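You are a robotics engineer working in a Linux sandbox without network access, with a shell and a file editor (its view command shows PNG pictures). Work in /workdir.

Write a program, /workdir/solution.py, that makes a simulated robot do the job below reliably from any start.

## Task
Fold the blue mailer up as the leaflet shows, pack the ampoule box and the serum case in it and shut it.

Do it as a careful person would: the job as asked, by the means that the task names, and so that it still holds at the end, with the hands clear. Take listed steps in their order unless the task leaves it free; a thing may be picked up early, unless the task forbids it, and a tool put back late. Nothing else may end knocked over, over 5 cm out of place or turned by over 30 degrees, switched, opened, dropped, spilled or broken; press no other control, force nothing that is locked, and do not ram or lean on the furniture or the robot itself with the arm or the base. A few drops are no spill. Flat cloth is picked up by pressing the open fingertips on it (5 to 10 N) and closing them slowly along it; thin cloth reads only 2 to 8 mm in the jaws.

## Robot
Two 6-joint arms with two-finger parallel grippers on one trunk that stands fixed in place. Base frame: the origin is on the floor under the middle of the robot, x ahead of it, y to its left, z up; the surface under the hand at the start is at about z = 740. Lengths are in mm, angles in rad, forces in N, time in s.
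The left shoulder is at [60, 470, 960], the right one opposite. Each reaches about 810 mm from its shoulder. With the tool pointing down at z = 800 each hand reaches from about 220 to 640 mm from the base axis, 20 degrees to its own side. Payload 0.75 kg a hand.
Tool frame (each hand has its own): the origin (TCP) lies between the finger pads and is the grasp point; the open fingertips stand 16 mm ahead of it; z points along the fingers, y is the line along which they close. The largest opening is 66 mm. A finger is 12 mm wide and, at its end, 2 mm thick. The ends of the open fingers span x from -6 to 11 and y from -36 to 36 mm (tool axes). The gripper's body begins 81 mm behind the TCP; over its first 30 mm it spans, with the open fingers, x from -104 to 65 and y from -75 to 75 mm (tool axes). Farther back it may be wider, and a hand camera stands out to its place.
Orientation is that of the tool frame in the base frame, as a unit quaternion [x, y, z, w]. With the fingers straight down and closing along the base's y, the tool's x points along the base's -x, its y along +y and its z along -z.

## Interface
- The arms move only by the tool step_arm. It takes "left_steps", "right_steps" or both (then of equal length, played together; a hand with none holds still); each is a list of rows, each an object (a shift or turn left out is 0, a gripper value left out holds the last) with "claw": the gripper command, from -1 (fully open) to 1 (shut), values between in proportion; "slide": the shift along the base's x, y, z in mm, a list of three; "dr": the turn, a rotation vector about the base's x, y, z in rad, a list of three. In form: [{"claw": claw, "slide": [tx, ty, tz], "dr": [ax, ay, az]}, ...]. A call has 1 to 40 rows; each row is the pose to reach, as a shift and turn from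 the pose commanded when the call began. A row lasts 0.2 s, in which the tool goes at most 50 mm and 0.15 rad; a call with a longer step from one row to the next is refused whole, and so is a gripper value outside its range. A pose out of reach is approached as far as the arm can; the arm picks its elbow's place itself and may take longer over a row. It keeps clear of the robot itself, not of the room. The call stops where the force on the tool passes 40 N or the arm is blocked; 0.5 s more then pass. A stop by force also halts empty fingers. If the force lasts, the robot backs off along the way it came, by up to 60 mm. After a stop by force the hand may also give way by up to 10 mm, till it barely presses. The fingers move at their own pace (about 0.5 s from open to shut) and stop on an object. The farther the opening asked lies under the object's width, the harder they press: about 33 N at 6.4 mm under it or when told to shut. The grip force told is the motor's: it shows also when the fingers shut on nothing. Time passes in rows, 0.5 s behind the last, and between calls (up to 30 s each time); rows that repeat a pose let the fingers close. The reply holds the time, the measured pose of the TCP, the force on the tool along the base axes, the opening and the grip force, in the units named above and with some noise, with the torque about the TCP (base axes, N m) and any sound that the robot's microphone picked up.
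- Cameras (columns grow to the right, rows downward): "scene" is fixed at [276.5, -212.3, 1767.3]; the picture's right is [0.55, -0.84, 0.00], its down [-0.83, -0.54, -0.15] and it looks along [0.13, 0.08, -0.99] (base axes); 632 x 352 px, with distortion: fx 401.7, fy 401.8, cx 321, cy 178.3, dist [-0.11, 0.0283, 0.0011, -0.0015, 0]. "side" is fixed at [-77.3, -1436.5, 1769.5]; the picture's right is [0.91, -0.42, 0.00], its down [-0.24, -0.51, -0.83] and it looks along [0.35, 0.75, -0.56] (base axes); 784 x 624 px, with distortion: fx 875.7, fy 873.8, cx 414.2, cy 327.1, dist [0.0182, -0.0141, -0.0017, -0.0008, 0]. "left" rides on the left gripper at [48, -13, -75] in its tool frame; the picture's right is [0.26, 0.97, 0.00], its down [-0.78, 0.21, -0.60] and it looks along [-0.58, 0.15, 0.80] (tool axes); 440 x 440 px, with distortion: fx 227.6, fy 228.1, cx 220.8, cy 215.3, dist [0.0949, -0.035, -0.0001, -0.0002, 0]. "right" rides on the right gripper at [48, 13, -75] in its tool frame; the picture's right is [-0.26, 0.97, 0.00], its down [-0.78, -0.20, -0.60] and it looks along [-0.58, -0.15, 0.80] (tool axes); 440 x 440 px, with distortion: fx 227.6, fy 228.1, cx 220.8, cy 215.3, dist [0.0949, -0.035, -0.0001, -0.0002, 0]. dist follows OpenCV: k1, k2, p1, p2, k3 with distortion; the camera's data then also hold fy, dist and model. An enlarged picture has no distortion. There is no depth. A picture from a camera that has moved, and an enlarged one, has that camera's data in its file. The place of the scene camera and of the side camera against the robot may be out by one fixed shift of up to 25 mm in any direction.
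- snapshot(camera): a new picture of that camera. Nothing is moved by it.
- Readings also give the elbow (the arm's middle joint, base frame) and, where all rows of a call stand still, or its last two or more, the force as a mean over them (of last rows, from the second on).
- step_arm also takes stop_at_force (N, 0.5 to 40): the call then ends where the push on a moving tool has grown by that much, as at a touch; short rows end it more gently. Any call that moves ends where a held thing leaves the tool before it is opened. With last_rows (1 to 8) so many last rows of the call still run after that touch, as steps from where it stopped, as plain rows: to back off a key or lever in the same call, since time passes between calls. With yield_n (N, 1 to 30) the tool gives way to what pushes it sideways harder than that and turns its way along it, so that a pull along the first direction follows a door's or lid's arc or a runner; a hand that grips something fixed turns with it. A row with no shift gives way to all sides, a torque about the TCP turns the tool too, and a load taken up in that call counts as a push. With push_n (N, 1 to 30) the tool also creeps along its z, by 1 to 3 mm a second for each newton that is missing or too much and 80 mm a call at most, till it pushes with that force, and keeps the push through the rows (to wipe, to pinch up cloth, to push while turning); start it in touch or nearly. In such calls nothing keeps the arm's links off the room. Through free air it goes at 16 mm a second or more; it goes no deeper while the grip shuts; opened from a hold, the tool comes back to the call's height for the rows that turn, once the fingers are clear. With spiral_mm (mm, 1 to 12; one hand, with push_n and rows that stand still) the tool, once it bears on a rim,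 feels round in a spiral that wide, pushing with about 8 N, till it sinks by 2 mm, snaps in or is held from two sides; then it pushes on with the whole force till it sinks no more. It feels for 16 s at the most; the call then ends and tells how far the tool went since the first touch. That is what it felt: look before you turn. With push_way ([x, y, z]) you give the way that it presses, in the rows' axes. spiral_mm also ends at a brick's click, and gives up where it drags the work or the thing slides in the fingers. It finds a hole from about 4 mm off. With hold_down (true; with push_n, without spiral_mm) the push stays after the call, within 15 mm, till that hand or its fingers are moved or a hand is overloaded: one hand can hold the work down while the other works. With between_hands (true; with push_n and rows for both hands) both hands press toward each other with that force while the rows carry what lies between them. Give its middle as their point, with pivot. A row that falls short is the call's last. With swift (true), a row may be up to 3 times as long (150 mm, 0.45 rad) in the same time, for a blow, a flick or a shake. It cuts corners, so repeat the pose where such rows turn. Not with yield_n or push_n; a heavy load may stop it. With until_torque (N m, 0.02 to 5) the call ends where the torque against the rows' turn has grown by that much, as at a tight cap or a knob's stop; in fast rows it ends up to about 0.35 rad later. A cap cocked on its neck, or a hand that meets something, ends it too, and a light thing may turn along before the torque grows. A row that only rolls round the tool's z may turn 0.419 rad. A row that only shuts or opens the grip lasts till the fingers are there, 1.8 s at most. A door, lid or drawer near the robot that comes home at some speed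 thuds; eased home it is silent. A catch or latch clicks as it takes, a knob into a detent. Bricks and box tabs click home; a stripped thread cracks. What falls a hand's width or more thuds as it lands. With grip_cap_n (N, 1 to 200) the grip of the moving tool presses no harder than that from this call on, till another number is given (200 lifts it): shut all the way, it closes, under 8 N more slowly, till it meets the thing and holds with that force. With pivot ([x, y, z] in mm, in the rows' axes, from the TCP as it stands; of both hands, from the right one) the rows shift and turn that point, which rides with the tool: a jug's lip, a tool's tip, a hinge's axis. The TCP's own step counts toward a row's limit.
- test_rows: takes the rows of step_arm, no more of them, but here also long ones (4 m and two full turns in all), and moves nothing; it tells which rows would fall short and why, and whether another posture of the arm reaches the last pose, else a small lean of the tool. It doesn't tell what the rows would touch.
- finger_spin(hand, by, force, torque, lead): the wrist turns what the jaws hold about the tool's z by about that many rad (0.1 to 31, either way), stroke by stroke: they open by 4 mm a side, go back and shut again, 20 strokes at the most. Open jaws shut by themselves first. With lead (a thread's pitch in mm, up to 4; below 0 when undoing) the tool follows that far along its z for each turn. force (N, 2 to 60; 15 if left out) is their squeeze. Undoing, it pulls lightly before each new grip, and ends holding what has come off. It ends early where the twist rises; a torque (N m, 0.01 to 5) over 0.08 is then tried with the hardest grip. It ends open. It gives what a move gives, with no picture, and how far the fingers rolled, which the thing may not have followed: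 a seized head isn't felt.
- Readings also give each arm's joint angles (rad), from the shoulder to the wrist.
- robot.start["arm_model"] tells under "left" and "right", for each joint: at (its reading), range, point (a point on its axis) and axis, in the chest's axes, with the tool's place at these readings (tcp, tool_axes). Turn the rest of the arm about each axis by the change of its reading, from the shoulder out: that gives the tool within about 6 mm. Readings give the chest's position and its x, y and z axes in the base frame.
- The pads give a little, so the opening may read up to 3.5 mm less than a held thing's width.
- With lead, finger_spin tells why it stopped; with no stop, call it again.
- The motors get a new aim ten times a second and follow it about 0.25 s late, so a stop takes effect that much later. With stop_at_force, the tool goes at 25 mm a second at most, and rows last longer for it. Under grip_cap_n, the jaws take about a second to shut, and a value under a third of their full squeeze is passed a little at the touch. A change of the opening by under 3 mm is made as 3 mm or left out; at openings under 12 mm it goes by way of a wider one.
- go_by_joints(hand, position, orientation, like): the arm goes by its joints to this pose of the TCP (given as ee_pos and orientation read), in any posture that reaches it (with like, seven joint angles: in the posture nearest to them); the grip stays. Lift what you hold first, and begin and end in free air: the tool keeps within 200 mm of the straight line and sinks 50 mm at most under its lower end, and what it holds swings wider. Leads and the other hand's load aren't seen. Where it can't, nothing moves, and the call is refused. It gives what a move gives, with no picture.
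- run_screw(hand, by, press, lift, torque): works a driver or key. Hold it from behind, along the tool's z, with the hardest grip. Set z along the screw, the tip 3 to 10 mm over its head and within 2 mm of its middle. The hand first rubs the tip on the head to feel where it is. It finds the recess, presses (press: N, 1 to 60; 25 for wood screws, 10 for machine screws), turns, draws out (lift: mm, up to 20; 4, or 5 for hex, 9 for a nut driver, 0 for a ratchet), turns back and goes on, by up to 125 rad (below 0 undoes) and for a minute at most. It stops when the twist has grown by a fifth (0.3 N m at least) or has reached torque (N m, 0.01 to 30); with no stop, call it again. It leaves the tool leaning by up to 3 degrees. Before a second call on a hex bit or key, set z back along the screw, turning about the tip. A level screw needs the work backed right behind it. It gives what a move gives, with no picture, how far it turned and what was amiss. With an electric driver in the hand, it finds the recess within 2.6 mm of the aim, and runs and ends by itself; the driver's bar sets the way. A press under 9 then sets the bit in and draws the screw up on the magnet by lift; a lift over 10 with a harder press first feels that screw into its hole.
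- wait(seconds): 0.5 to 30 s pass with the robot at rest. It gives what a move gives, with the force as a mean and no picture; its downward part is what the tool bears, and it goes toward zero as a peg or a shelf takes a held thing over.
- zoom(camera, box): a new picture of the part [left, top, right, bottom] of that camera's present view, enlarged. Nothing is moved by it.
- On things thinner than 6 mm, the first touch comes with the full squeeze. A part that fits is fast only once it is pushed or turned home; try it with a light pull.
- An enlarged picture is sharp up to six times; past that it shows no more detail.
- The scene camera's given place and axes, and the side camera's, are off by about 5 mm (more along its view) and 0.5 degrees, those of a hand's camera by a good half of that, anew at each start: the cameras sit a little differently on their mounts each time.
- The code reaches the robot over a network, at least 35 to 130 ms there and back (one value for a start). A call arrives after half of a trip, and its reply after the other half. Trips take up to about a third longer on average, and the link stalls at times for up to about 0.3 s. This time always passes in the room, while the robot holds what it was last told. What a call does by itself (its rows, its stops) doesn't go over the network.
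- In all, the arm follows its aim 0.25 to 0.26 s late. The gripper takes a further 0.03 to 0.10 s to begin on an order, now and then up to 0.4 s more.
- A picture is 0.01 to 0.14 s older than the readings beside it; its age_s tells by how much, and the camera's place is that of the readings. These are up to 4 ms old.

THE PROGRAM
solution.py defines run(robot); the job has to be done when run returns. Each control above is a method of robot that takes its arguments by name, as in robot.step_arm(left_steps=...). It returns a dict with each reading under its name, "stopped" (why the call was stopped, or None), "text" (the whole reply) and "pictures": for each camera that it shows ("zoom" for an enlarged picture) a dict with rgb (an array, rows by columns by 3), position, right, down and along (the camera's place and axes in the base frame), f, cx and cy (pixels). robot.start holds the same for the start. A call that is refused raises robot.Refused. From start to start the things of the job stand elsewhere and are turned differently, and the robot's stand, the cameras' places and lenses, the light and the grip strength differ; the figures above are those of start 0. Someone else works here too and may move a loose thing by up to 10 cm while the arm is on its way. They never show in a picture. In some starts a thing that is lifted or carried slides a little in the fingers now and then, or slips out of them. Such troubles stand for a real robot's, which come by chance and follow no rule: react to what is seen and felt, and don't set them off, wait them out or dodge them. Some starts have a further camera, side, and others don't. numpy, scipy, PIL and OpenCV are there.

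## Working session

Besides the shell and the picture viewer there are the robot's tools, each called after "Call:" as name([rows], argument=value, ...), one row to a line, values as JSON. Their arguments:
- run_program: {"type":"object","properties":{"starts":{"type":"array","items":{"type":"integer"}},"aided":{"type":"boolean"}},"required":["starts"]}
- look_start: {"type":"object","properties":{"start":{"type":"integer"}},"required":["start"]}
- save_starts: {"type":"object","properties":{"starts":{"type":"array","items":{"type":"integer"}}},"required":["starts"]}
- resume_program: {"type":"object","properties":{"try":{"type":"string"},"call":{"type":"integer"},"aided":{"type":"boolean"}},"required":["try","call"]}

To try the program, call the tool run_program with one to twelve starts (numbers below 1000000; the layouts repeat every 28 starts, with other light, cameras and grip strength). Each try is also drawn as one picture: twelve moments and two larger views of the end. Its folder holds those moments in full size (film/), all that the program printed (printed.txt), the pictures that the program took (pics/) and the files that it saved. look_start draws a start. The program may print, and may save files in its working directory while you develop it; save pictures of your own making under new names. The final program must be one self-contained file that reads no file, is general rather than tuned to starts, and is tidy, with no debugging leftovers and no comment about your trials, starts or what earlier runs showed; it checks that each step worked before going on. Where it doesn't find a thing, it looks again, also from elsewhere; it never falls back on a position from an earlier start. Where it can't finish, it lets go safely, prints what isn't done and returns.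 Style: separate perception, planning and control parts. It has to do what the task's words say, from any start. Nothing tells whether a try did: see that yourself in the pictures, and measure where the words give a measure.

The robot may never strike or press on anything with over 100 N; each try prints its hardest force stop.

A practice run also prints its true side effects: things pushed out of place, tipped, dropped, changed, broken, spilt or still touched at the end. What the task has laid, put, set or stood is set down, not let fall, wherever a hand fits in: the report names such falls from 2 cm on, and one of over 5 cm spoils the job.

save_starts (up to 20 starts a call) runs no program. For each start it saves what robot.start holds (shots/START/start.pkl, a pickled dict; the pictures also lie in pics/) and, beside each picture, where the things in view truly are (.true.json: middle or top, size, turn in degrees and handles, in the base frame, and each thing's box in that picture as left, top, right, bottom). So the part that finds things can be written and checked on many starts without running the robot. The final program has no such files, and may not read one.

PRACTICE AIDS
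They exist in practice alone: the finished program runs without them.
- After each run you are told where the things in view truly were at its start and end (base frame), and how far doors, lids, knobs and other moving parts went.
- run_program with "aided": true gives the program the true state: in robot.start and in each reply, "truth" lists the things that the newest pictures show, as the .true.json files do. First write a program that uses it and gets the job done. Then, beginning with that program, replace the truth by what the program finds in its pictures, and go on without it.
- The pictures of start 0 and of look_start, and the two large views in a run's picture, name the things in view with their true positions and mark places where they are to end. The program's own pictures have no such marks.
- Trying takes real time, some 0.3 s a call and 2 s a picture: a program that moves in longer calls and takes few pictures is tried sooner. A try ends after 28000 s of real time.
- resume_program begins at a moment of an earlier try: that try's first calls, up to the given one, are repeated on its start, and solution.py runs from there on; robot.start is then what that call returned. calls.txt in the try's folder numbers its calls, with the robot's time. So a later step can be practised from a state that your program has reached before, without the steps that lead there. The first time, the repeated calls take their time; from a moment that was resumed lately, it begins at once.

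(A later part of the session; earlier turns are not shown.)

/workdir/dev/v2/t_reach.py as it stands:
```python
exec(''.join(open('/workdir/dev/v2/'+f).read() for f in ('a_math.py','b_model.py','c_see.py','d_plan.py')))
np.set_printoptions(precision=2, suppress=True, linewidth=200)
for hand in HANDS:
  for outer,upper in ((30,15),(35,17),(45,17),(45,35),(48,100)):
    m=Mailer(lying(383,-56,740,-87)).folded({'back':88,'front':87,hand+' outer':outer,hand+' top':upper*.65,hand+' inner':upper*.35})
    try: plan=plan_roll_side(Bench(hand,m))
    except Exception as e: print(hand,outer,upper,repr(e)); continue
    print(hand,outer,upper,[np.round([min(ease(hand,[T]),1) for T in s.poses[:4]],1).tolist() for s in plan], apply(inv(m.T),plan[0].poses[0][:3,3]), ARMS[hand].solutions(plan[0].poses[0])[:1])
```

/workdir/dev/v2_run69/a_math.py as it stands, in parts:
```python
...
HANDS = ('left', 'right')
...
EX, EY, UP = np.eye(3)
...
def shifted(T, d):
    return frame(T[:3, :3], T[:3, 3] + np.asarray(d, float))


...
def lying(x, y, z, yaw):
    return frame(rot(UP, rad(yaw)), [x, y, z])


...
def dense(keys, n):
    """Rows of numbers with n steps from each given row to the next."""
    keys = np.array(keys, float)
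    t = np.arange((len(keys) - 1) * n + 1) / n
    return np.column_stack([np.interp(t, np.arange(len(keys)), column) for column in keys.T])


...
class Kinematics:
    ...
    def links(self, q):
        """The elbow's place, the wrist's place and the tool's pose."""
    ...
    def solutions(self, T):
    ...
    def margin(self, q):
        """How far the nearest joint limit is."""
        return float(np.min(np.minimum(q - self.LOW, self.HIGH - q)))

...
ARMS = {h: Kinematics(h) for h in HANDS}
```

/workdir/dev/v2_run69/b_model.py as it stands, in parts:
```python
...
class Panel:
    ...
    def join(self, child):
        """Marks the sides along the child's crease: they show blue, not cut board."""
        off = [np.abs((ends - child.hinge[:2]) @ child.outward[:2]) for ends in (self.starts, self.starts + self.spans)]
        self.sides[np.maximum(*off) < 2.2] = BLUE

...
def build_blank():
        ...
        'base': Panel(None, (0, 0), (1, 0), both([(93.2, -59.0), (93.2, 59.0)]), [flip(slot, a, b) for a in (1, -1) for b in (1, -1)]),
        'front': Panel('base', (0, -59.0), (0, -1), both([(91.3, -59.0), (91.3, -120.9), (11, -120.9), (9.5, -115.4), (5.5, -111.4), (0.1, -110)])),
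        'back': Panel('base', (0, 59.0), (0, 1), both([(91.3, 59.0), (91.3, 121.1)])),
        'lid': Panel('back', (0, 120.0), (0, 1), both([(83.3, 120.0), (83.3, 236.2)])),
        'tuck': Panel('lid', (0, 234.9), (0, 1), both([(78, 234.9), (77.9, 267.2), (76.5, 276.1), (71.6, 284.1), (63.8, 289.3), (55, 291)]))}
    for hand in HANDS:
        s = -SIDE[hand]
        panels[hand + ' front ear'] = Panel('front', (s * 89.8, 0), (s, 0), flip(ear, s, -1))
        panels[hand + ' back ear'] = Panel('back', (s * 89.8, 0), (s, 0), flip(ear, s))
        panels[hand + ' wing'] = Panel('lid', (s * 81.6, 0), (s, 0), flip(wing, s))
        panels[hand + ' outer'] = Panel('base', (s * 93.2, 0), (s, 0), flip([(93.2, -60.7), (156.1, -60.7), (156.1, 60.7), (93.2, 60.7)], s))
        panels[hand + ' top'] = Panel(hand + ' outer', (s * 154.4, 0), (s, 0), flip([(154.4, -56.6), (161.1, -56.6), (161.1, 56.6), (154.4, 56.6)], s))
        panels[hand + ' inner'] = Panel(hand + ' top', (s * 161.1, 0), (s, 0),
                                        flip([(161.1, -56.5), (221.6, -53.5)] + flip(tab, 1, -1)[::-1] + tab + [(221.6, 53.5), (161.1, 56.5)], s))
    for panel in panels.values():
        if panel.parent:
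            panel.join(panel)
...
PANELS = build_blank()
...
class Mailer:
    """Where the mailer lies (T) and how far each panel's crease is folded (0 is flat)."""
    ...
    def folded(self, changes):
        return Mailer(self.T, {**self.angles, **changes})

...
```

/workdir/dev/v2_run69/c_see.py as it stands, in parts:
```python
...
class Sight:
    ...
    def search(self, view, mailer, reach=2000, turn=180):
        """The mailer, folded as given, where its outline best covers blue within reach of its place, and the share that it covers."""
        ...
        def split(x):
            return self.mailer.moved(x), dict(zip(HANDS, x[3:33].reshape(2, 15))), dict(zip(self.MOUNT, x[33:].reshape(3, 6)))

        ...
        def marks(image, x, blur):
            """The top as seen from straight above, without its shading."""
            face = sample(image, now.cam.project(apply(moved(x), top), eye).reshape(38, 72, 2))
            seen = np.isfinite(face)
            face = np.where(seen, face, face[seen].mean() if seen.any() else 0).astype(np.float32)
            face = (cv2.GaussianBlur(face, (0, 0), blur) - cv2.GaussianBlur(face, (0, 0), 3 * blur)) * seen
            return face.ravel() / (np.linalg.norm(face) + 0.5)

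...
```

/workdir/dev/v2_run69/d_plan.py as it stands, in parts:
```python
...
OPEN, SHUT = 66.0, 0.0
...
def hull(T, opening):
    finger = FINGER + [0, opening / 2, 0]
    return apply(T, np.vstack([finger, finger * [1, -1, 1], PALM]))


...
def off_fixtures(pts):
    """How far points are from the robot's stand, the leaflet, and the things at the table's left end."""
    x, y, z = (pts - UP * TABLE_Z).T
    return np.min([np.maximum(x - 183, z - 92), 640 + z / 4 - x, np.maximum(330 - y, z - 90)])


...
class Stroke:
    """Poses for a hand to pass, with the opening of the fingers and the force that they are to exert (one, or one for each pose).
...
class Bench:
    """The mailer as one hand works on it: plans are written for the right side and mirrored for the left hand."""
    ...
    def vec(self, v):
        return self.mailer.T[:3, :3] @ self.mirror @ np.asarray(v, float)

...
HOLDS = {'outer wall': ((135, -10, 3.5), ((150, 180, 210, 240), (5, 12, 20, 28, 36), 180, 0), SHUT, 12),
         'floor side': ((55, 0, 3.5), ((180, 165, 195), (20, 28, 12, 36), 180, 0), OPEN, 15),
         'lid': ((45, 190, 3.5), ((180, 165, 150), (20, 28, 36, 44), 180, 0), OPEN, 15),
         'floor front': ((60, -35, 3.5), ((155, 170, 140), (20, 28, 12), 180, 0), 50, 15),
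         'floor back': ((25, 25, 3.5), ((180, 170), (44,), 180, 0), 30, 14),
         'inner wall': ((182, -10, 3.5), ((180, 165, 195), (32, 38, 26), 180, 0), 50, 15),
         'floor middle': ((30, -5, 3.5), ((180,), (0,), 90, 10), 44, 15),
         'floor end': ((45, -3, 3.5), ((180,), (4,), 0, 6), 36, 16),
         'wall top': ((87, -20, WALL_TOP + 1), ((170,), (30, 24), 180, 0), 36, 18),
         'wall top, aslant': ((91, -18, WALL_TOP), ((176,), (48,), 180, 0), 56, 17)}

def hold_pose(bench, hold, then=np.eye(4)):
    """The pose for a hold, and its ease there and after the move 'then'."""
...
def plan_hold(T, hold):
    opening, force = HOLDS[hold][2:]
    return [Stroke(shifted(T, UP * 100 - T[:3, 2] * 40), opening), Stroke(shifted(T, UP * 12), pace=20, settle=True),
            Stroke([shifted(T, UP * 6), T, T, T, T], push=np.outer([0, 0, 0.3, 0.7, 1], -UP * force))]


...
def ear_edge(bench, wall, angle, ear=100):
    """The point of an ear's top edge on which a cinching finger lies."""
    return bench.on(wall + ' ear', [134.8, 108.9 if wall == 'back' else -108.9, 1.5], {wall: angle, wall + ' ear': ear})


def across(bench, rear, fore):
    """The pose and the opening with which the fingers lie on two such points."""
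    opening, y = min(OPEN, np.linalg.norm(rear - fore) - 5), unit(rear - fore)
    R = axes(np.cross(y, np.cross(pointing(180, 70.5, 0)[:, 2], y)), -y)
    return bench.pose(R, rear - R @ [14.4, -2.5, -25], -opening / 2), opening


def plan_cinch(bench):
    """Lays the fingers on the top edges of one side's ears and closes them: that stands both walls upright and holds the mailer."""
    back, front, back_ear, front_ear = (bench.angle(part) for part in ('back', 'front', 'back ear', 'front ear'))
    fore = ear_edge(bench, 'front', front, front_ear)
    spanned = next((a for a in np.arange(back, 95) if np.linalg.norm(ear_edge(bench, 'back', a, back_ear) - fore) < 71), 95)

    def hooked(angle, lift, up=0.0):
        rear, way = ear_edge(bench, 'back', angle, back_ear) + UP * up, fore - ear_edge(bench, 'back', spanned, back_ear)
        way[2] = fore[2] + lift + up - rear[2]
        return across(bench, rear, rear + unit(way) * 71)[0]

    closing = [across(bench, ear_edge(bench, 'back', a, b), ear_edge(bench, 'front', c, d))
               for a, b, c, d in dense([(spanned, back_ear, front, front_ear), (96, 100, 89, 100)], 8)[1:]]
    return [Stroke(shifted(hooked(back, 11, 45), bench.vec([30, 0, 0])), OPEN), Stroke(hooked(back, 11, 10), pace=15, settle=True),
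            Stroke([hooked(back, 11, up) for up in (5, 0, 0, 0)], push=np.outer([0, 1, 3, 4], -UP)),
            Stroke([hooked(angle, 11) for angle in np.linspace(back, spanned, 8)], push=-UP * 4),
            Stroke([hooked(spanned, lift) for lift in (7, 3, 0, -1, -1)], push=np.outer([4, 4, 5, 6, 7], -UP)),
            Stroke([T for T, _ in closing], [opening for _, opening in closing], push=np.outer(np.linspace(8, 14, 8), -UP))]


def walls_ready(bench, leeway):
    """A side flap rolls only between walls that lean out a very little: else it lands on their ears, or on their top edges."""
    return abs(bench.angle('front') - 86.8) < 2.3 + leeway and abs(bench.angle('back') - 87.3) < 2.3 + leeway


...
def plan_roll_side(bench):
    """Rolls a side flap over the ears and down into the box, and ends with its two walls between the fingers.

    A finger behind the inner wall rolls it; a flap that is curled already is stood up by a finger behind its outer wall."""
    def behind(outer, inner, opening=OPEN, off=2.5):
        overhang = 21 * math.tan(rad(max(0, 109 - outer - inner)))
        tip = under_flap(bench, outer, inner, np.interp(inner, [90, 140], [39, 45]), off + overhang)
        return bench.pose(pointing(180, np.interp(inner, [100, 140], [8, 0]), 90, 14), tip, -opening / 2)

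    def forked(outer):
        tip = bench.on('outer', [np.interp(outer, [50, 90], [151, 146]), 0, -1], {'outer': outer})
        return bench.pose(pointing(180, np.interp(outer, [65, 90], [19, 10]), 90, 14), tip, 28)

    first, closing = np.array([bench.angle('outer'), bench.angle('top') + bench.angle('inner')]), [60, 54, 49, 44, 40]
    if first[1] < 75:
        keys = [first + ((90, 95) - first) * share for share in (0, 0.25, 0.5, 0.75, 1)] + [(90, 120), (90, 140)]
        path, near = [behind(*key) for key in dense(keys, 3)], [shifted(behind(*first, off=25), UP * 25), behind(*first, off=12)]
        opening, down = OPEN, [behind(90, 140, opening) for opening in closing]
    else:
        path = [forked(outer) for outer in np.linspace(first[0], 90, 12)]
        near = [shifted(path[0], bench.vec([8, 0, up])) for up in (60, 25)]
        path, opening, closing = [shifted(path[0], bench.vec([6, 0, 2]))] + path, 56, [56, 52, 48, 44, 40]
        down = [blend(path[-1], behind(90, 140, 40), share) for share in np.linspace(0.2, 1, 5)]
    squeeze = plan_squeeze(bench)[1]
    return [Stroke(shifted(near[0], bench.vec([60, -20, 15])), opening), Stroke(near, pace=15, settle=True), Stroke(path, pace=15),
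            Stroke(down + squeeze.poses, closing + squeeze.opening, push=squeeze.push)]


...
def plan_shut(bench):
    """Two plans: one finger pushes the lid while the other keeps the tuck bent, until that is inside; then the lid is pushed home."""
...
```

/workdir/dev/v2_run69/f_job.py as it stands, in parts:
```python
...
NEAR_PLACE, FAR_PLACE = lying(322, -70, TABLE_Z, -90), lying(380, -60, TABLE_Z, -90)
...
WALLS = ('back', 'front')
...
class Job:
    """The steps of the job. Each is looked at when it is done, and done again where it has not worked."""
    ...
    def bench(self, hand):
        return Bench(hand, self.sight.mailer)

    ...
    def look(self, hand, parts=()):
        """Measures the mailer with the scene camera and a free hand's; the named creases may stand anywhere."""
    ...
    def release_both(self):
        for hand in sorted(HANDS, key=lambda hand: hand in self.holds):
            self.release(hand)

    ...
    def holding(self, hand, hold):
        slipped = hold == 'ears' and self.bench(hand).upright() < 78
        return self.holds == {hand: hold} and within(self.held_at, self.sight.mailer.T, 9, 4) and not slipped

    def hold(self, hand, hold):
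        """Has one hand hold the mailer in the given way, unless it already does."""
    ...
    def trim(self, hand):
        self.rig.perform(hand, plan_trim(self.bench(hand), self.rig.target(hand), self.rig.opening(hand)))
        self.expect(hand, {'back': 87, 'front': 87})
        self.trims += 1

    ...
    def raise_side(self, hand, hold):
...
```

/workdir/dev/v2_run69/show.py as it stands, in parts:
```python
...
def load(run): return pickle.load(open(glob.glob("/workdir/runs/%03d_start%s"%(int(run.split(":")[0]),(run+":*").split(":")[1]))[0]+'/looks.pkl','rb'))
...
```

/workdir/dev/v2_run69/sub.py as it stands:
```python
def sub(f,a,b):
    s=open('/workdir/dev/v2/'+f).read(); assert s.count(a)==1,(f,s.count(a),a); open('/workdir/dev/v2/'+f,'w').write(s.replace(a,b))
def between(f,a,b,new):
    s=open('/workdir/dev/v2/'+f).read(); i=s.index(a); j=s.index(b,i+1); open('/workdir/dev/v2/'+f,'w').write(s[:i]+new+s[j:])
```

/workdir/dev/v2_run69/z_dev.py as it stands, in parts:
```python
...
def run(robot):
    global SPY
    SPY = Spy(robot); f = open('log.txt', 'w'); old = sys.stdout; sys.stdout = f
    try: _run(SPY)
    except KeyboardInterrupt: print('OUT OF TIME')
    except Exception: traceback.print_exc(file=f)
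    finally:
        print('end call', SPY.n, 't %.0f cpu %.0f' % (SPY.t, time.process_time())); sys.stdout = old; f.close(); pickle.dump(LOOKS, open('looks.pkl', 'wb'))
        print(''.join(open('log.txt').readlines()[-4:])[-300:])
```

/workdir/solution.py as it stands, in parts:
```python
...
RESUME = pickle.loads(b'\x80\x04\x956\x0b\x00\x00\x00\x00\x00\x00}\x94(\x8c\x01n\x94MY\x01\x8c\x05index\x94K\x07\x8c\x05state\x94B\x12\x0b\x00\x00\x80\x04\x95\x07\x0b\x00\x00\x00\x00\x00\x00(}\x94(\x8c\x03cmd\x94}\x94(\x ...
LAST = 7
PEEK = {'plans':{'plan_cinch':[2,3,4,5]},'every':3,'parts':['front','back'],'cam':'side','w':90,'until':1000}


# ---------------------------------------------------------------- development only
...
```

```bash
cd /workdir/runs/070_start4; cut -c1-220 log.txt | head -40
```

```text
== 7 folding the right wall (call 346, t 0)
 349 > left holds floor end
 356 look r v2 sh 0.87 0.70~0.7 at 376 -56 -87 err -2.0 2.5 0.6 RO=-0/? RI=13/12
 356 > right raise_side 
 366 look r v2 sh 0.90 0.84~0.6 at 376 -56 -87 err -2.0 2.3 0.5 RO=51/50 RI=13/15
 369 > right holds floor middle
 376 look l v2 sh 0.94 0.93~0.7 0.93~0.4 at 376 -54 -87 err -2.6 1.8 0.5 front=55/55 back=50/49
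 376 > left cinch 
   peek 2 0 tcp [-88.4  23.8  81.6] off [1.3 1.2 1.4] F [-0.7  0.5  4.2] op 65.5 ([379.0, -56.0, 741.0], -88.0, 0) back=48 front=54 LBE=77 LFE=74 RBE=72 RFE=74
   peek 2 3 tcp [-88.4  23.8  81.6] off [1.8 1.7 3.2] F [0.5 1.7 6.1] op 65.5 ([379.0, -56.0, 741.0], -88.0, 0) back=48 front=54 LBE=77 LFE=74 RBE=72 RFE=74
   peek 3 0 tcp [-89.6  13.4  82.9] off [0.5 3.6 5.1] F [ 4.2  6.3 -2.3] op 65.5 ([379.0, -56.0, 741.0], -88.0, 0) back=58 front=54 LBE=75 LFE=74 RBE=72 RFE=74
   peek 3 3 tcp [-87.1  -3.5  83.6] off [3.1 2.8 9.3] F [0.1 1.5 8.1] op 64.7 ([379.0, -56.0, 741.0], -88.0, 0) back=76 front=54 LBE=79 LFE=74 RBE=74 RFE=74
   peek 3 6 tcp [-85.6 -15.5  79.9] off [ 4.7 -0.9  9.7] F [-0.6 -2.9 11.5] op 63.8 ([379.0, -56.0, 741.0], -88.0, 0) back=89 front=54 LBE=83 LFE=74 RBE=86 RFE=74
   peek 4 0 tcp [-86.1 -19.9  74.2] off [ 4.7 -1.4 10.4] F [2.3 2.4 2. ] op 64.4 ([379.0, -56.0, 741.0], -88.0, 0) back=90 front=54 LBE=81 LFE=74 RBE=86 RFE=74
   peek 4 3 tcp [-86.6 -22.6  70.6] off [ 5.5 -2.9 10.8] F [ 2.3 -0.5 10.1] op 64.4 ([379.0, -56.0, 741.0], -88.0, 0) back=92 front=54 LBE=81 LFE=74 RBE=88 RFE=74
   peek 5 0 tcp [-79.9 -16.2  68.2] off [ 6.4 -2.8 15.6] F [-10.  -13.4  18.9] op 43.1 ([379.0, -56.0, 741.0], -88.0, 0) back=92 front=64 LBE=90 LFE=74 RBE=88 RFE=74
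   peek 5 3 tcp [-69.8 -10.1  64.5] off [10.8 -1.3 21.5] F [-6.4 -9.9 19.2] op 27.2 ([379.0, -56.0, 741.0], -88.0, 0) back=92 front=66 LBE=102 LFE=74 RBE=88 RFE=74
   peek 5 6 tcp [-65.2  -5.4  61.4] off [11.7  1.8 25.5] F [ 2.9  0.8 22. ] op 17.6 ([379.0, -56.0, 741.0], -88.0, 0) back=91 front=72 LBE=108 LFE=78 RBE=87 RFE=74
 414 look r v2 sh 0.82 0.79~0.7 0.73~0.3 0.93~0.5 0.92~0.8 at 379 -52 -88 err -1.3 3.6 0.5 front=73/72 back=91/92 *LBE=101/108 RW=19/19 RO=43/? RI=18/15
 417 > right holds floor middle
 424 look l v2 sh 0.94 0.92~0.7 0.96~0.3 at 378 -53 -87 err -2.9 2.7 0.8 front=69/68 back=61/61 *RBE=88/73
 424 > left cinch 
   peek 2 0 tcp [-87.9   9.5  81.1] off [1.7 0.3 3.1] F [-3.4 -2.9  7.1] op 65.8 ([381.0, -56.0, 741.0], -88.0, 0) back=60 front=67 LBE=77 LFE=72 RBE=72 RFE=74
   peek 2 3 tcp [-87.3   8.7  80.9] off [ 2.8 -0.   4.8] F [-1.4 -0.5  7.6] op 65.8 ([381.0, -56.0, 741.0], -88.0, 0) back=60 front=67 LBE=77 LFE=72 RBE=72 RFE=74
   peek 3 0 tcp [-87.6   7.3  81.2] off [2.5 1.9 5.4] F [3.1 5.1 4.7] op 65.8 ([381.0, -56.0, 741.0], -88.0, 0) back=62 front=67 LBE=77 LFE=72 RBE=72 RFE=74
   peek 3 3 tcp [-88.    3.2  81.1] off [2.2 2.6 6.2] F [3.1 4.6 1.8] op 65.5 ([381.0, -56.0, 741.0], -88.0, 0) back=66 front=67 LBE=77 LFE=72 RBE=72 RFE=74
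   peek 3 6 tcp [-87.1  -1.   80.6] off [3.  1.5 6.3] F [0.7 1.8 4.7] op 65.2 ([381.0, -56.0, 741.0], -88.0, 0) back=71 front=67 LBE=78 LFE=72 RBE=72 RFE=74
   peek 4 0 tcp [-88.1  -4.4  73.5] off [2.7 1.1 6.5] F [ 4.   5.1 -0.1] op 65.8 ([381.0, -56.0, 741.0], -88.0, 0) back=71 front=68 LBE=77 LFE=72 RBE=72 RFE=74
   peek 4 3 tcp [-88.5  -3.3  73.8] off [ 3.6  3.3 10.8] F [ 0.3  1.5 11.7] op 65.8 ([381.0, -56.0, 741.0], -88.0, 0) back=71 front=68 LBE=76 LFE=72 RBE=72 RFE=74
   peek 5 0 tcp [-80.   -4.7  71.2] off [ 6.4  2.4 16.7] F [-6.3 -6.4 15.6] op 44.5 ([381.0, -56.0, 741.0], -88.0, 0) back=78 front=74 LBE=87 LFE=82 RBE=74 RFE=74
   peek 5 3 tcp [-69.6  -6.   66.2] off [11.   1.5 22.4] F [-5.3 -8.4 20.5] op 26.6 ([381.0, -56.0, 741.0], -88.0, 0) back=89 front=81 LBE=100 LFE=98 RBE=84 RFE=75
   peek 5 6 tcp [-64.4  -4.5  63.5] off [12.6  2.7 27.6] F [-5.2 -7.5 21.5] op 19.0 ([381.0, -56.0, 741.0], -88.0, 0) back=92 front=78 LBE=107 LFE=95 RBE=87 RFE=75
 462 look r v2 sh 0.84 0.82~0.6 0.72~0.3 0.97~0.5 0.85~0.9 at 380 -53 -87 err -1.0 3.3 0.6 front=79/79 back=91/92 *LBE=100/110 RW=19/19 RO=35/? RI=19/15
 462 > right bend_wing (np.float64(-29.46270798242573),)
 472 look r v2 sh 0.85 0.82~0.6 0.78~0.3 0.95~0.4 0.91~0.9 at 380 -53 -87 err -1.6 3.3 0.6 front=80/79 back=91/92 *LBE=102/111 RW=-3/-4 RO=35/? RI=18/15
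 472 > left trims from opening 18.8
 476 look r v2 sh 0.84 0.83~0.6 0.80~0.3 0.92~0.5 0.92~1.0 at 380 -53 -87 err -1.6 2.3 0.6 front=81/80 back=86/88 RW=-2/-4 RO=36/? RI=18/15
 476 > left trims from opening 18.8
 479 look r v2 sh 0.81 0.82~0.6 0.65~0.3 0.93~0.5 0.92~1.0 at 381 -53 -87 err -1.5 2.5 0.7 front=85/84 back=86/88 RW=-2/-4 RO=34/? RI=19/15
 479 > right rolls
```

View /workdir/runs/070_start4/sheet.png

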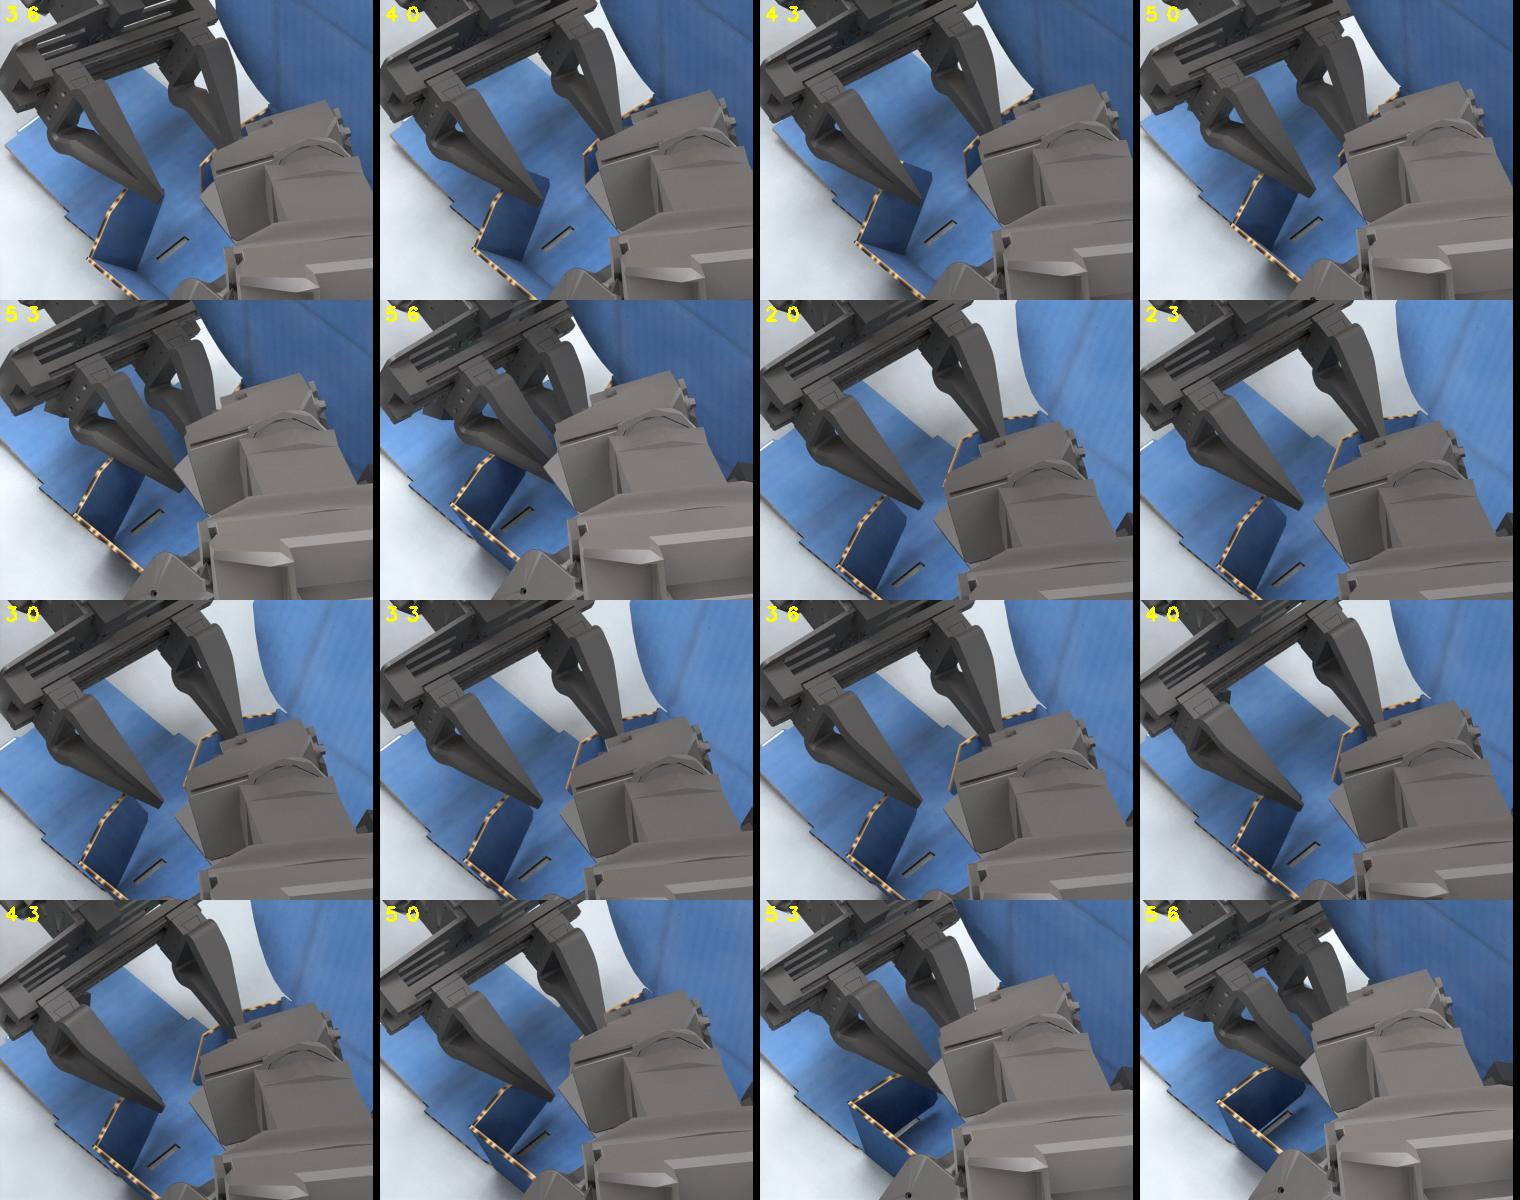

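```bash
cd /workdir/dev/v2; cat > mk.py <<'EOF'
#!/usr/bin/env python3
"""mk.py final | mk.py [last stage] [run:start:stage ...] : assemble solution.py"""
import os,sys,pickle,glob,py_compile,re
D='/workdir/dev/v2/'
src=''.join(open(D+f).read() for f in ('a_math.py','b_model.py','c_see.py','d_plan.py','e_control.py','f_job.py'))
if sys.argv[1:2]!=['final']:
    res={}
    for a in sys.argv[2:]:
        r,s,k=a.split(':'); d=glob.glob('/workdir/runs/%03d_start%s'%(int(r),s))[0]; m=pickle.load(open(d+'/marks.pkl','rb'))[int(k)]
        t=int(re.search(r'^== %s .*, t (\d+)'%k,open(d+'/log.txt').read(),re.M).group(1)); res[t]=m
        print('try',d.split('/')[-1],'call',m['n'],'t',t)
    src+='\nimport pickle\nRESUMES = pickle.loads(%r)\nLAST = %d\n'%(pickle.dumps(res),int(sys.argv[1]) if len(sys.argv)>1 else 99)+'PEEK = %s\n'%os.environ.get('PEEK','{}')+open(D+'z_dev.py').read()
    if os.environ.get('EXTRA'): src+=open(D+os.environ['EXTRA']).read()
open('/workdir/solution.py','w').write(src); py_compile.compile('/workdir/solution.py',doraise=True); print('ok')
EOF
cat > /tmp/e.py <<'EOF'
from sub import *
sub('z_dev.py', "    global SPY\n", "    global SPY, RESUME\n    RESUME = RESUMES[min(RESUMES, key=lambda t: abs(t - robot.start['time']))] if robot.start['time'] > 5 else None\n")
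between('d_plan.py', "    closing = [across(bench, ear_edge(bench, 'back', a, b)", "def walls_ready", '''    closing = [across(bench, ear_edge(bench, 'back', a, b), ear_edge(bench, 'front', c, d) - UP * sink)
               for a, b, c, d, sink in dense([(spanned, back_ear, front, front_ear, 6), (91, 100, 87, 100, 0)], 12)]
    poses, openings = map(list, zip(*closing))
    return [Stroke(shifted(hooked(back, 11, 45), bench.vec([30, 0, 0])), OPEN), Stroke(hooked(back, 11, 10), pace=15, settle=True),
            Stroke([hooked(back, 11, up) for up in (5, 0, 0, 0)], push=np.outer([0, 1, 3, 4], -UP)),
            Stroke([hooked(angle, 11) for angle in np.linspace(back, spanned, 8)], push=-UP * 4),
            Stroke([hooked(spanned, lift) for lift in (7, 3, 0, -3, -6, -6)], push=np.outer([4, 4, 4, 5, 6, 7], -UP)),
            Stroke(poses[1:] + poses[-1:], openings, push=np.outer(np.linspace(8, 14, 13), -UP))]


''')
sub('d_plan.py', "    return [Stroke(shifted(near[0], bench.vec([60, -20, 15])), opening), Stroke(near", "    return [Stroke(shifted(near[0], bench.vec([15, -5, 35])), opening), Stroke(near")
EOF
PYTHONPATH=. python3 /tmp/e.py; cat sub.py; grep -n "def walls_ready" d_plan.py; python3 t_reach.py
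cat > x_cinch.py <<'EOF'

def _fs(self, hand, first, second):
    self.raise_side(hand, first)
    for k in range(3):
        self.hold('left', 'ears'); self.look('right', WALLS)
        for _ in range(2):
            if self.holding('left', 'ears') and not walls_ready(self.bench('right'), 0):
                self.trim('left'); self.look('right', WALLS)
        self.release_both()
    raise KeyboardInterrupt
Job.fold_side = _fs
EOF
EXTRA=x_cinch.py ./mk.py 7 69:4:7 69:7:7 69:10:7
```

```text
def sub(f,a,b):
    s=open('/workdir/dev/v2/'+f).read(); assert s.count(a)==1,(f,s.count(a),a); open('/workdir/dev/v2/'+f,'w').write(s.replace(a,b))
def between(f,a,b,new):
    s=open('/workdir/dev/v2/'+f).read(); i=s.index(a); j=s.index(b,i+1); open('/workdir/dev/v2/'+f,'w').write(s[:i]+new+s[j:])
364:def walls_ready(bench, leeway):
left 30 15 [[1.0], [1.0, 0.9], [1.0, 1.0, 1.0, 1.0], [1.0, 1.0, 1.0, 1.0]] [-277.12  -10.15   85.95] [array([ 0.73,  0.24,  2.15, -0.15,  0.49, -2.25])]
left 35 17 [[1.0], [1.0, 1.0], [1.0, 1.0, 1.0, 1.0], [1.0, 1.0, 1.0, 1.0]] [-267.29  -10.15  106.96] [array([ 0.75,  0.21,  2.1 , -0.14,  0.57, -2.24])]
left 45 17 [[1.0], [1.0, 1.0], [1.0, 1.0, 1.0, 1.0], [1.0, 1.0, 1.0, 1.0]] [-250.63  -10.15  132.6 ] [array([ 0.79,  0.18,  2.03, -0.14,  0.67, -2.22])]
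left 45 35 [[1.0], [1.0, 1.0], [1.0, 1.0, 1.0, 1.0], [1.0, 1.0, 1.0, 1.0]] [-232.33  -10.15  153.08] [array([ 0.82,  0.18,  1.94, -0.14,  0.75, -2.2 ])]
left 48 100 [[1.0], [1.0, 1.0], [1.0, 1.0, 1.0, 1.0], [1.0, 1.0, 1.0, 1.0]] [-135.47  -13.29  160.7 ] [array([ 0.91,  0.32,  1.75, -0.01,  0.67, -2.21])]
right 30 15 [[0.6], [0.7, 0.7], [0.7, 1.0, 1.0, 1.0], [1.0, 1.0, 1.0, 1.0]] [277.12 -10.15  85.95] [array([ 0.36,  0.16,  2.28,  0.14,  0.43, -2.97])]
right 35 17 [[1.0], [1.0, 0.9], [0.9, 1.0, 1.0, 1.0], [1.0, 1.0, 1.0, 1.0]] [267.29 -10.15 106.96] [array([ 0.39,  0.11,  2.25,  0.11,  0.51, -2.9 ])]
right 45 17 [[1.0], [1.0, 1.0], [1.0, 1.0, 1.0, 1.0], [1.0, 1.0, 1.0, 1.0]] [250.63 -10.15 132.6 ] [array([ 0.44,  0.06,  2.2 ,  0.07,  0.6 , -2.82])]
right 45 35 [[1.0], [1.0, 1.0], [1.0, 1.0, 1.0, 1.0], [1.0, 1.0, 1.0, 1.0]] [232.33 -10.15 153.08] [array([ 0.5 ,  0.04,  2.14,  0.04,  0.68, -2.74])]
right 48 100 [[1.0], [1.0, 1.0], [0.9, 0.9, 0.9, 0.9], [1.0, 1.0, 1.0, 1.0]] [135.47 -13.29 160.7 ] [array([ 0.65,  0.12,  2.04,  0.24,  0.61, -2.75])]
try 069_start4 call 345 t 740
try 069_start7 call 359 t 764
try 069_start10 call 376 t 777
ok
```

```bash
cd /workdir/dev/v2; cat > t_mc.py <<'EOF'
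"""worst q4 / limit / reach of each plan over the place tolerance"""
import sys
exec(''.join(open('/workdir/dev/v2/'+f).read() for f in ('a_math.py','b_model.py','c_see.py','d_plan.py','e_control.py','f_job.py')))
D,A=map(float,sys.argv[1:3]); only=sys.argv[3:]
def F(hand,**k):
    out={}
    for n,v in k.items():
        n=n.replace('_',' '); out[n if n in PANELS else hand+' '+n]=v
    return out
ears={h+' '+w+' ear':75 for h in HANDS for w in WALLS}; up={'back':88,'front':88}
def rolled(h): return {h+' outer':90,h+' top':90,h+' inner':90,h+' back ear':90,h+' front ear':90}
box={**up,**rolled('left'),**rolled('right')}
C=[]
for h in HANDS:
    C+=[(h,NEAR_PLACE,{},plan_pry,('inner',))]
    for w in WALLS: C+=[(h,FAR_PLACE,{'back':b,'front':f},plan_ear,(w,)) for b,f in ((50,55),(66,70))]
    C+=[(h,FAR_PLACE,{**ears,'back':50,'front':55} if h=='right' else {**ears,**up},plan_raise_side,())]
    C+=[(h,FAR_PLACE,{**ears,**up,**F(h,outer=o,top=u*.65,inner=u*.35)},plan_roll_side,()) for o,u in ((31,15),(50,20),(48,100))]
    C+=[(h,FAR_PLACE,box,p,()) for p in (plan_squeeze,plan_latch,plan_seat)]+[(h,FAR_PLACE,box,plan_unhand_side,(30,))]
    C+=[(h,FAR_PLACE,{**box,'tuck':53*(h=='right')},plan_bend_wing,(104 if h=='left' else 72,)),(h,FAR_PLACE,{**box,h+' wing':45},plan_wing,(2,)),(h,FAR_PLACE,{**box,h+' wing':80},plan_wing,(2,))]
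    C+=[(h,FAR_PLACE,{**box,h+' wing':15},plan_bend_wing,(-25,))]
C+=[('right',NEAR_PLACE,{},plan_pry,('wing',)),('right',NEAR_PLACE,{},plan_back,(96,)),('right',FAR_PLACE,{'back':30},plan_pry,('front',)),('right',FAR_PLACE,{'back':30},plan_front,()),
    ('right',FAR_PLACE,{'back':30},plan_back,(142,)),('left',FAR_PLACE,{**ears,'back':50,'front':55},plan_cinch,()),('left',FAR_PLACE,{**ears,'back':60,'front':68},plan_cinch,()),
    ('right',FAR_PLACE,box,plan_tuck,()),('right',FAR_PLACE,{**box,'tuck':53},lambda b:sum(plan_shut(b),[]),()),('right',FAR_PLACE,{**box,'tuck':53,'lid':50},lambda b:sum(plan_shut(b),[]),()),
    ('right',FAR_PLACE,box,plan_press_lid,()),('right',FAR_PLACE,box,plan_shove,(0,-18))]
for h,hold,P in (('left','floor side',NEAR_PLACE),('right','floor side',NEAR_PLACE),('left','lid',NEAR_PLACE),('left','floor front',NEAR_PLACE),('left','floor back',FAR_PLACE),('left','inner wall',FAR_PLACE),('left','floor middle',FAR_PLACE),('right','floor middle',FAR_PLACE),('left','floor end',FAR_PLACE),('right','wall top',FAR_PLACE),('right','wall top, aslant',FAR_PLACE),('left','wall top, aslant',FAR_PLACE)):
    C+=[(h,P,{},lambda b,hold:plan_hold(hold_pose(b,hold)[0],hold),(hold,))]
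def rate(h,plan):
    w=[]
    for i,s in enumerate(plan):
        for T in s.poses:
            Q=[q for q in ARMS[h].solutions(T) if q[4]>0]
            w.append((Q[0][4],ARMS[h].margin(Q[0]),606-np.linalg.norm(ARMS[h].links(Q[0])[1]-ARMS[h].shoulder),off_fixtures(hull(T,OPEN)),i) if Q else (9,9,-1,99,i))
    w=np.array(w); return w[:,:4].min(0),w[w[:,:4].argmin(0),4]
for h,P,ang,p,a in C:
    if only and not any(o in p.__name__ for o in only): continue
    ds=[(0,0,0)]+[(D*math.cos(t),D*math.sin(t),y) for t in np.arange(8)*math.pi/4 for y in (-A,A)]
    R=[rate(h,p(Bench(h,Mailer(lying(P[0,3]+x,P[1,3]+y,740,-90+t)).folded(ang)),*a)) for x,y,t in ds]
    V=np.array([r[0] for r in R]); lim=(.33,.12,8,5); out=[]
    for k,n in enumerate(('q4','limit','reach','fixt')):
        j=V[:,k].argmin()
        if V[j,k]<lim[k]: out.append('%s %.2f->%.2f (stroke %d at %d,%d,%d; %d of 16)'%(n,V[0,k],V[j,k],R[j][1][k],*ds[j],(V[1:,k]<lim[k]).sum()))
    if out: print(h,p.__name__,a,{k:round(v) for k,v in ang.items() if k in ('back','lid',h+' outer',h+' wing')},'; '.join(out))
EOF
python3 t_mc.py 20 7
```

```text
left plan_ear ('front',) {'back': 50} fixt 16.93->-21.86 (stroke 1 at -20,0,7; 7 of 16)
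left plan_ear ('front',) {'back': 66} fixt 25.26->-11.86 (stroke 1 at -14,14,7; 5 of 16)
left plan_raise_side () {'back': 88} q4 0.38->0.22 (stroke 3 at -14,-14,7; 8 of 16)
left plan_bend_wing (104,) {'back': 88, 'left outer': 90} reach 23.53->-1.00 (stroke 1 at 14,-14,-7; 3 of 16)
left plan_bend_wing (-25,) {'back': 88, 'left outer': 90, 'left wing': 15} limit 0.34->0.12 (stroke 4 at 20,0,-7; 1 of 16); reach 20.55->-1.00 (stroke 4 at 20,0,-7; 5 of 16)
right plan_pry ('inner',) {} limit 0.22->0.01 (stroke 5 at 0,-20,7; 6 of 16)
right plan_ear ('front',) {'back': 50} limit 0.12->-0.04 (stroke 1 at -14,-14,-7; 8 of 16); fixt 16.93->-21.86 (stroke 1 at -20,0,-7; 7 of 16)
right plan_ear ('front',) {'back': 66} limit 0.19->0.03 (stroke 1 at -14,-14,-7; 6 of 16); fixt 25.26->-11.86 (stroke 1 at -14,14,-7; 5 of 16)
right plan_roll_side () {'back': 88, 'right outer': 31} q4 0.25->0.17 (stroke 1 at -14,-14,-7; 12 of 16); limit 0.20->-0.08 (stroke 2 at 0,-20,7; 8 of 16)
right plan_roll_side () {'back': 88, 'right outer': 50} limit 0.39->0.07 (stroke 0 at 0,-20,7; 4 of 16)
right plan_roll_side () {'back': 88, 'right outer': 48} q4 0.31->0.23 (stroke 2 at -14,-14,-7; 8 of 16); limit 0.28->-0.08 (stroke 2 at 0,-20,7; 8 of 16)
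right plan_pry ('front',) {'back': 30} limit 0.21->0.03 (stroke 5 at -20,0,-7; 7 of 16); fixt 9.52->-2.76 (stroke 2 at -14,14,-7; 8 of 16)
right plan_front () {'back': 30} limit 0.25->0.04 (stroke 1 at -20,0,-7; 5 of 16); fixt 12.34->-2.19 (stroke 1 at -20,0,-7; 3 of 16)
right <lambda> () {'back': 88, 'right outer': 90} limit 0.26->-0.02 (stroke 5 at -20,0,-7; 7 of 16)
right <lambda> () {'back': 88, 'right outer': 90, 'lid': 50} limit 0.26->-0.02 (stroke 5 at -20,0,-7; 7 of 16)
left <lambda> ('lid',) {} limit 0.19->0.05 (stroke 2 at 14,-14,-7; 3 of 16)
left <lambda> ('floor front',) {} fixt 20.71->2.85 (stroke 2 at -20,0,7; 3 of 16)
left <lambda> ('floor middle',) {} limit 0.17->0.03 (stroke 2 at 14,-14,7; 5 of 16); reach 20.10->-1.00 (stroke 0 at 0,-20,7; 5 of 16)
```

Call:
resume_program(try="069_start4", call=345, aided=true)

```text
start 4: the program ran to its end; ended at 1013 s after 100 calls; force stops 0; side effects: none; picture: runs/071_start4/film.png
truly, at the start (base frame, mm): blue mailer middle [302.0, -129.0, 741.0], turned -106.0 degrees; ampoule box middle [429.0, 147.0, 749.0], turned -157.0 degrees; blue mailer inside top [306.0, -131.0, 743.0], turned -106.0 degrees; serum case middle [283.0, -424.0, 749.0], turned 45.0 degrees; blue mailer left outer wall middle [336.0, -10.0, 741.0], turned to -0.0 degrees (shut 90.0, open 0.0); blue mailer left front ear middle [249.0, 7.0, 741.0], turned to -0.0 degrees (shut 90.0, open 0.0); blue mailer left wall top middle [346.0, 22.0, 741.0], turned to 0.0 degrees (shut 90.0, open 0.0); blue mailer left inner wall middle [355.0, 54.0, 741.0], turned to 0.0 degrees (shut 90.0, open 0.0); blue mailer front wall middle [216.0, -105.0, 741.0], turned to 0.0 degrees (shut 90.0, open 0.0); blue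 mailer left back ear middle [419.0, -42.0, 741.0], turned to 0.0 degrees (shut 90.0, open 0.0); blue mailer right lid wing middle [444.0, -280.0, 741.0], turned to 0.0 degrees (shut 90.0, open 0.0); blue mailer right back ear middle [354.0, -266.0, 741.0], turned to 0.0 degrees (shut 90.0, open 0.0); blue mailer back wall middle [388.0, -154.0, 741.0], turned to -0.0 degrees (shut 90.0, open 0.0); blue mailer right inner wall middle [249.0, -313.0, 741.0], turned to 0.0 degrees (shut 90.0, open 0.0); blue mailer right wall top middle [258.0, -281.0, 741.0], turned to 0.0 degrees (shut 90.0, open 0.0); blue mailer right outer wall middle [267.0, -249.0, 741.0], turned to -0.0 degrees (shut 90.0, open 0.0)
truly, at the end (base frame, mm): blue mailer middle [378.0, -53.0, 741.0], turned -88.0 degrees; ampoule box middle [559.0, 243.0, 749.0], turned -135.0 degrees; blue mailer inside top [382.0, -53.0, 743.0], turned -88.0 degrees; serum case middle [283.0, -424.0, 749.0], turned 45.0 degrees; scrap tray middle [360.0, 410.0, 755.0], turned -90.0 degrees; element middle [310.0, 555.0, 762.0], turned -90.0 degrees; blue mailer right inner wall middle [383.0, -218.0, 807.0], turned to 5.6 degrees (shut 90.0, open 0.0); clogged element middle [460.0, 560.0, 762.0], turned -90.0 degrees; blue mailer right wall top middle [382.0, -197.0, 781.0], turned to 9.3 degrees (shut 90.0, open 0.0); blue mailer right lid wing middle [492.0, -152.0, 849.0], turned to 19.2 degrees (shut 90.0, open 0.0); blue mailer right front ear middle [334.0, -151.0, 778.0], turned to 75.0 degrees (shut 90.0, open 0.0); blue mailer right outer wall middle [382.0, -170.0, 760.0], turned to 37.0 degrees (shut 90.0, open 0.0); blue mailer right back ear middle [432.0, -149.0, 779.0], turned to 73.0 degrees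 (shut 90.0, open 0.0); blue mailer left inner wall middle [371.0, 138.0, 747.0], turned to 4.1 degrees (shut 90.0, open 0.0); blue mailer left wall top middle [372.0, 105.0, 742.0], turned to 4.8 degrees (shut 90.0, open 0.0); blue mailer left lid wing middle [492.0, 56.0, 845.0], turned to 0.1 degrees (shut 90.0, open 0.0)
truly, parts that move: blue mailer left outer wall turns from 90 (shut) to 0 (open) degrees: -0 at the start, -0 to -0 on the way, 0 at the end; blue mailer left front ear turns from 90 (shut) to 0 (open) degrees: -0 at the start, -0 to 108.7 on the way, 74.3 at the end; blue mailer left wall top turns from 90 (shut) to 0 (open) degrees: 0 at the start, 0 to 4.8 on the way, 4.8 at the end; blue mailer left inner wall turns from 90 (shut) to 0 (open) degrees: 0 at the start, 0 to 4.1 on the way, 4.1 at the end; blue mailer front wall turns from 90 (shut) to 0 (open) degrees: 0 at the start, 0 to 87.2 on the way, 68 at the end; blue mailer left back ear turns from 90 (shut) to 0 (open) degrees: 0 at the start, 0 to 110 on the way, 77.8 at the end; blue mailer right lid wing turns from 90 (shut) to 0 (open) degrees: 0 at the start, 0 to 19.4 on the way, 19.2 at the end; blue mailer right back ear turns from 90 (shut) to 0 (open) degrees: 0 at the start, 0 to 112.1 on the way, 73 at the end
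 439 > left trims from opening 27.4
 442 look r v2 sh 0.86 0.89~0.6 0.86~0.3 at 376 -50 -88 err -2.2 2.6 0.1 front=87/87 back=88/90
OUT OF TIME
end call 445 t 1013 cpu 32
```

```bash
cd /workdir/runs/071_start4; cut -c1-170 log.txt | sed -E 's/ v[0-9] sh .* at / at /'; grep cinch/work strokes.txt | cut -c1-150
```

```text
== 7 folding the right wall (call 346, t 0)
 349 > left holds floor end
 356 look r at 375 -55 -87 err -1.5 1.8 0.6 RO=-1/? RI=14/12
 356 > right raise_side 
 366 look r at 375 -54 -87 err -2.3 1.8 0.5 RO=51/50 RI=13/16
 369 > right holds floor middle
 376 look l at 374 -52 -87 err -3.4 2.1 0.6 front=56/55 back=49/48
 376 > left cinch 
 388 look r at 375 -52 -88 err -2.1 2.2 0.4 front=85/85 back=86/87 *LFE=102/108 *LBE=101/110
 391 > right holds floor middle
 398 look l at 375 -51 -87 err -2.8 2.1 0.5 front=69/68 back=60/60
 398 > left cinch 
 410 look r at 376 -51 -88 err -1.9 1.8 0.4 front=86/86 back=90/91 *LFE=103/108 *LBE=100/109
 410 > left trims from opening 23.5
 413 look r at 376 -51 -88 err -2.0 2.1 0.3 front=87/87 back=85/87
 416 > right holds floor middle
 423 look l at 375 -50 -88 err -2.1 2.6 0.4 front=68/68 back=61/61 *RFE=80/75
 423 > left cinch 
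 435 look r at 376 -51 -88 err -2.2 2.1 0.2 front=84/84 back=90/92 *LFE=102/109 *LBE=101/110
 435 > left trims from opening 26.6
 439 look r at 376 -51 -88 err -2.1 2.3 0.1 front=87/87 back=84/85
 439 > left trims from opening 27.4
 442 look r at 376 -50 -88 err -2.2 2.6 0.1 front=87/87 back=88/90
OUT OF TIME
end call 445 t 1013 cpu 32
378 l cinch/work 0 tcp [-88.7  24.3  93.4] off [-0.8 -0.2 -2.5] F [-6.1 -6.3  3.3] op 65.8 other 21
379 l cinch/work 1 tcp [-88.6  22.9  82.1] off [1.4 0.3 3.7] F [-1.5 -1.1  7.9] op 65.5 other 20
380 l cinch/work 2 tcp [-85.5 -14.7  80.5] off [ 4.7 -0.9  9.8] F [-0.8 -0.3 10.3] op 64.1 other 20
381 l cinch/work 3 tcp [-86.8 -17.4  72.5] off [ 5.2  2.6 14.5] F [1.6 3.9 9.8] op 65.2 other 20
382 l cinch/work 4 tcp [-64.6  -5.2  65.5] off [12.4  2.3 26.5] F [ 2.   0.3 22. ] op 28.0 other 20
400 l cinch/work 0 tcp [-87.9  11.3  91.5] off [-0.6 -0.2 -2. ] F [-6.2 -6.3  4.1] op 66.1 other 22
401 l cinch/work 1 tcp [-88.3   9.8  79.6] off [1.2 0.1 3.3] F [-2.4 -1.4  8.9] op 65.8 other 21
402 l cinch/work 2 tcp [-87.2   1.6  81.1] off [2.3 3.1 6.6] F [2.4 4.5 3.6] op 65.5 other 20
403 l cinch/work 3 tcp [-89.    3.5  74.1] off [ 2.5 10.  13.4] F [ 1.1  8.7 11.6] op 64.7 other 22
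404 l cinch/work 4 tcp [-66.8  -3.6  64.4] off [10.2  3.9 25.5] F [-3.8 -6.2 19.5] op 23.8 other 20
425 l cinch/work 0 tcp [-87.6  10.7  90.6] off [-0.4 -0.5 -2.9] F [-5.2 -5.7  4.2] op 65.8 other 21
426 l cinch/work 1 tcp [-87.4   9.6  80.5] off [2.  0.3 4.2] F [-1.1  0.1  7.8] op 65.5 other 20
427 l cinch/work 2 tcp [-87.6   0.4  80.5] off [1.9 2.3 6. ] F [1.2 2.5 4.5] op 65.0 other 20
428 l cinch/work 3 tcp [-90.2   4.   73.4] off [ 1.2 10.8 12.7] F [ 2.7  6.6 12.9] op 64.7 other 21
429 l cinch/work 4 tcp [-66.3  -4.3  65.2] off [10.6  3.2 26.2] F [-5.9 -8.3 21. ] op 26.6 other 20
```

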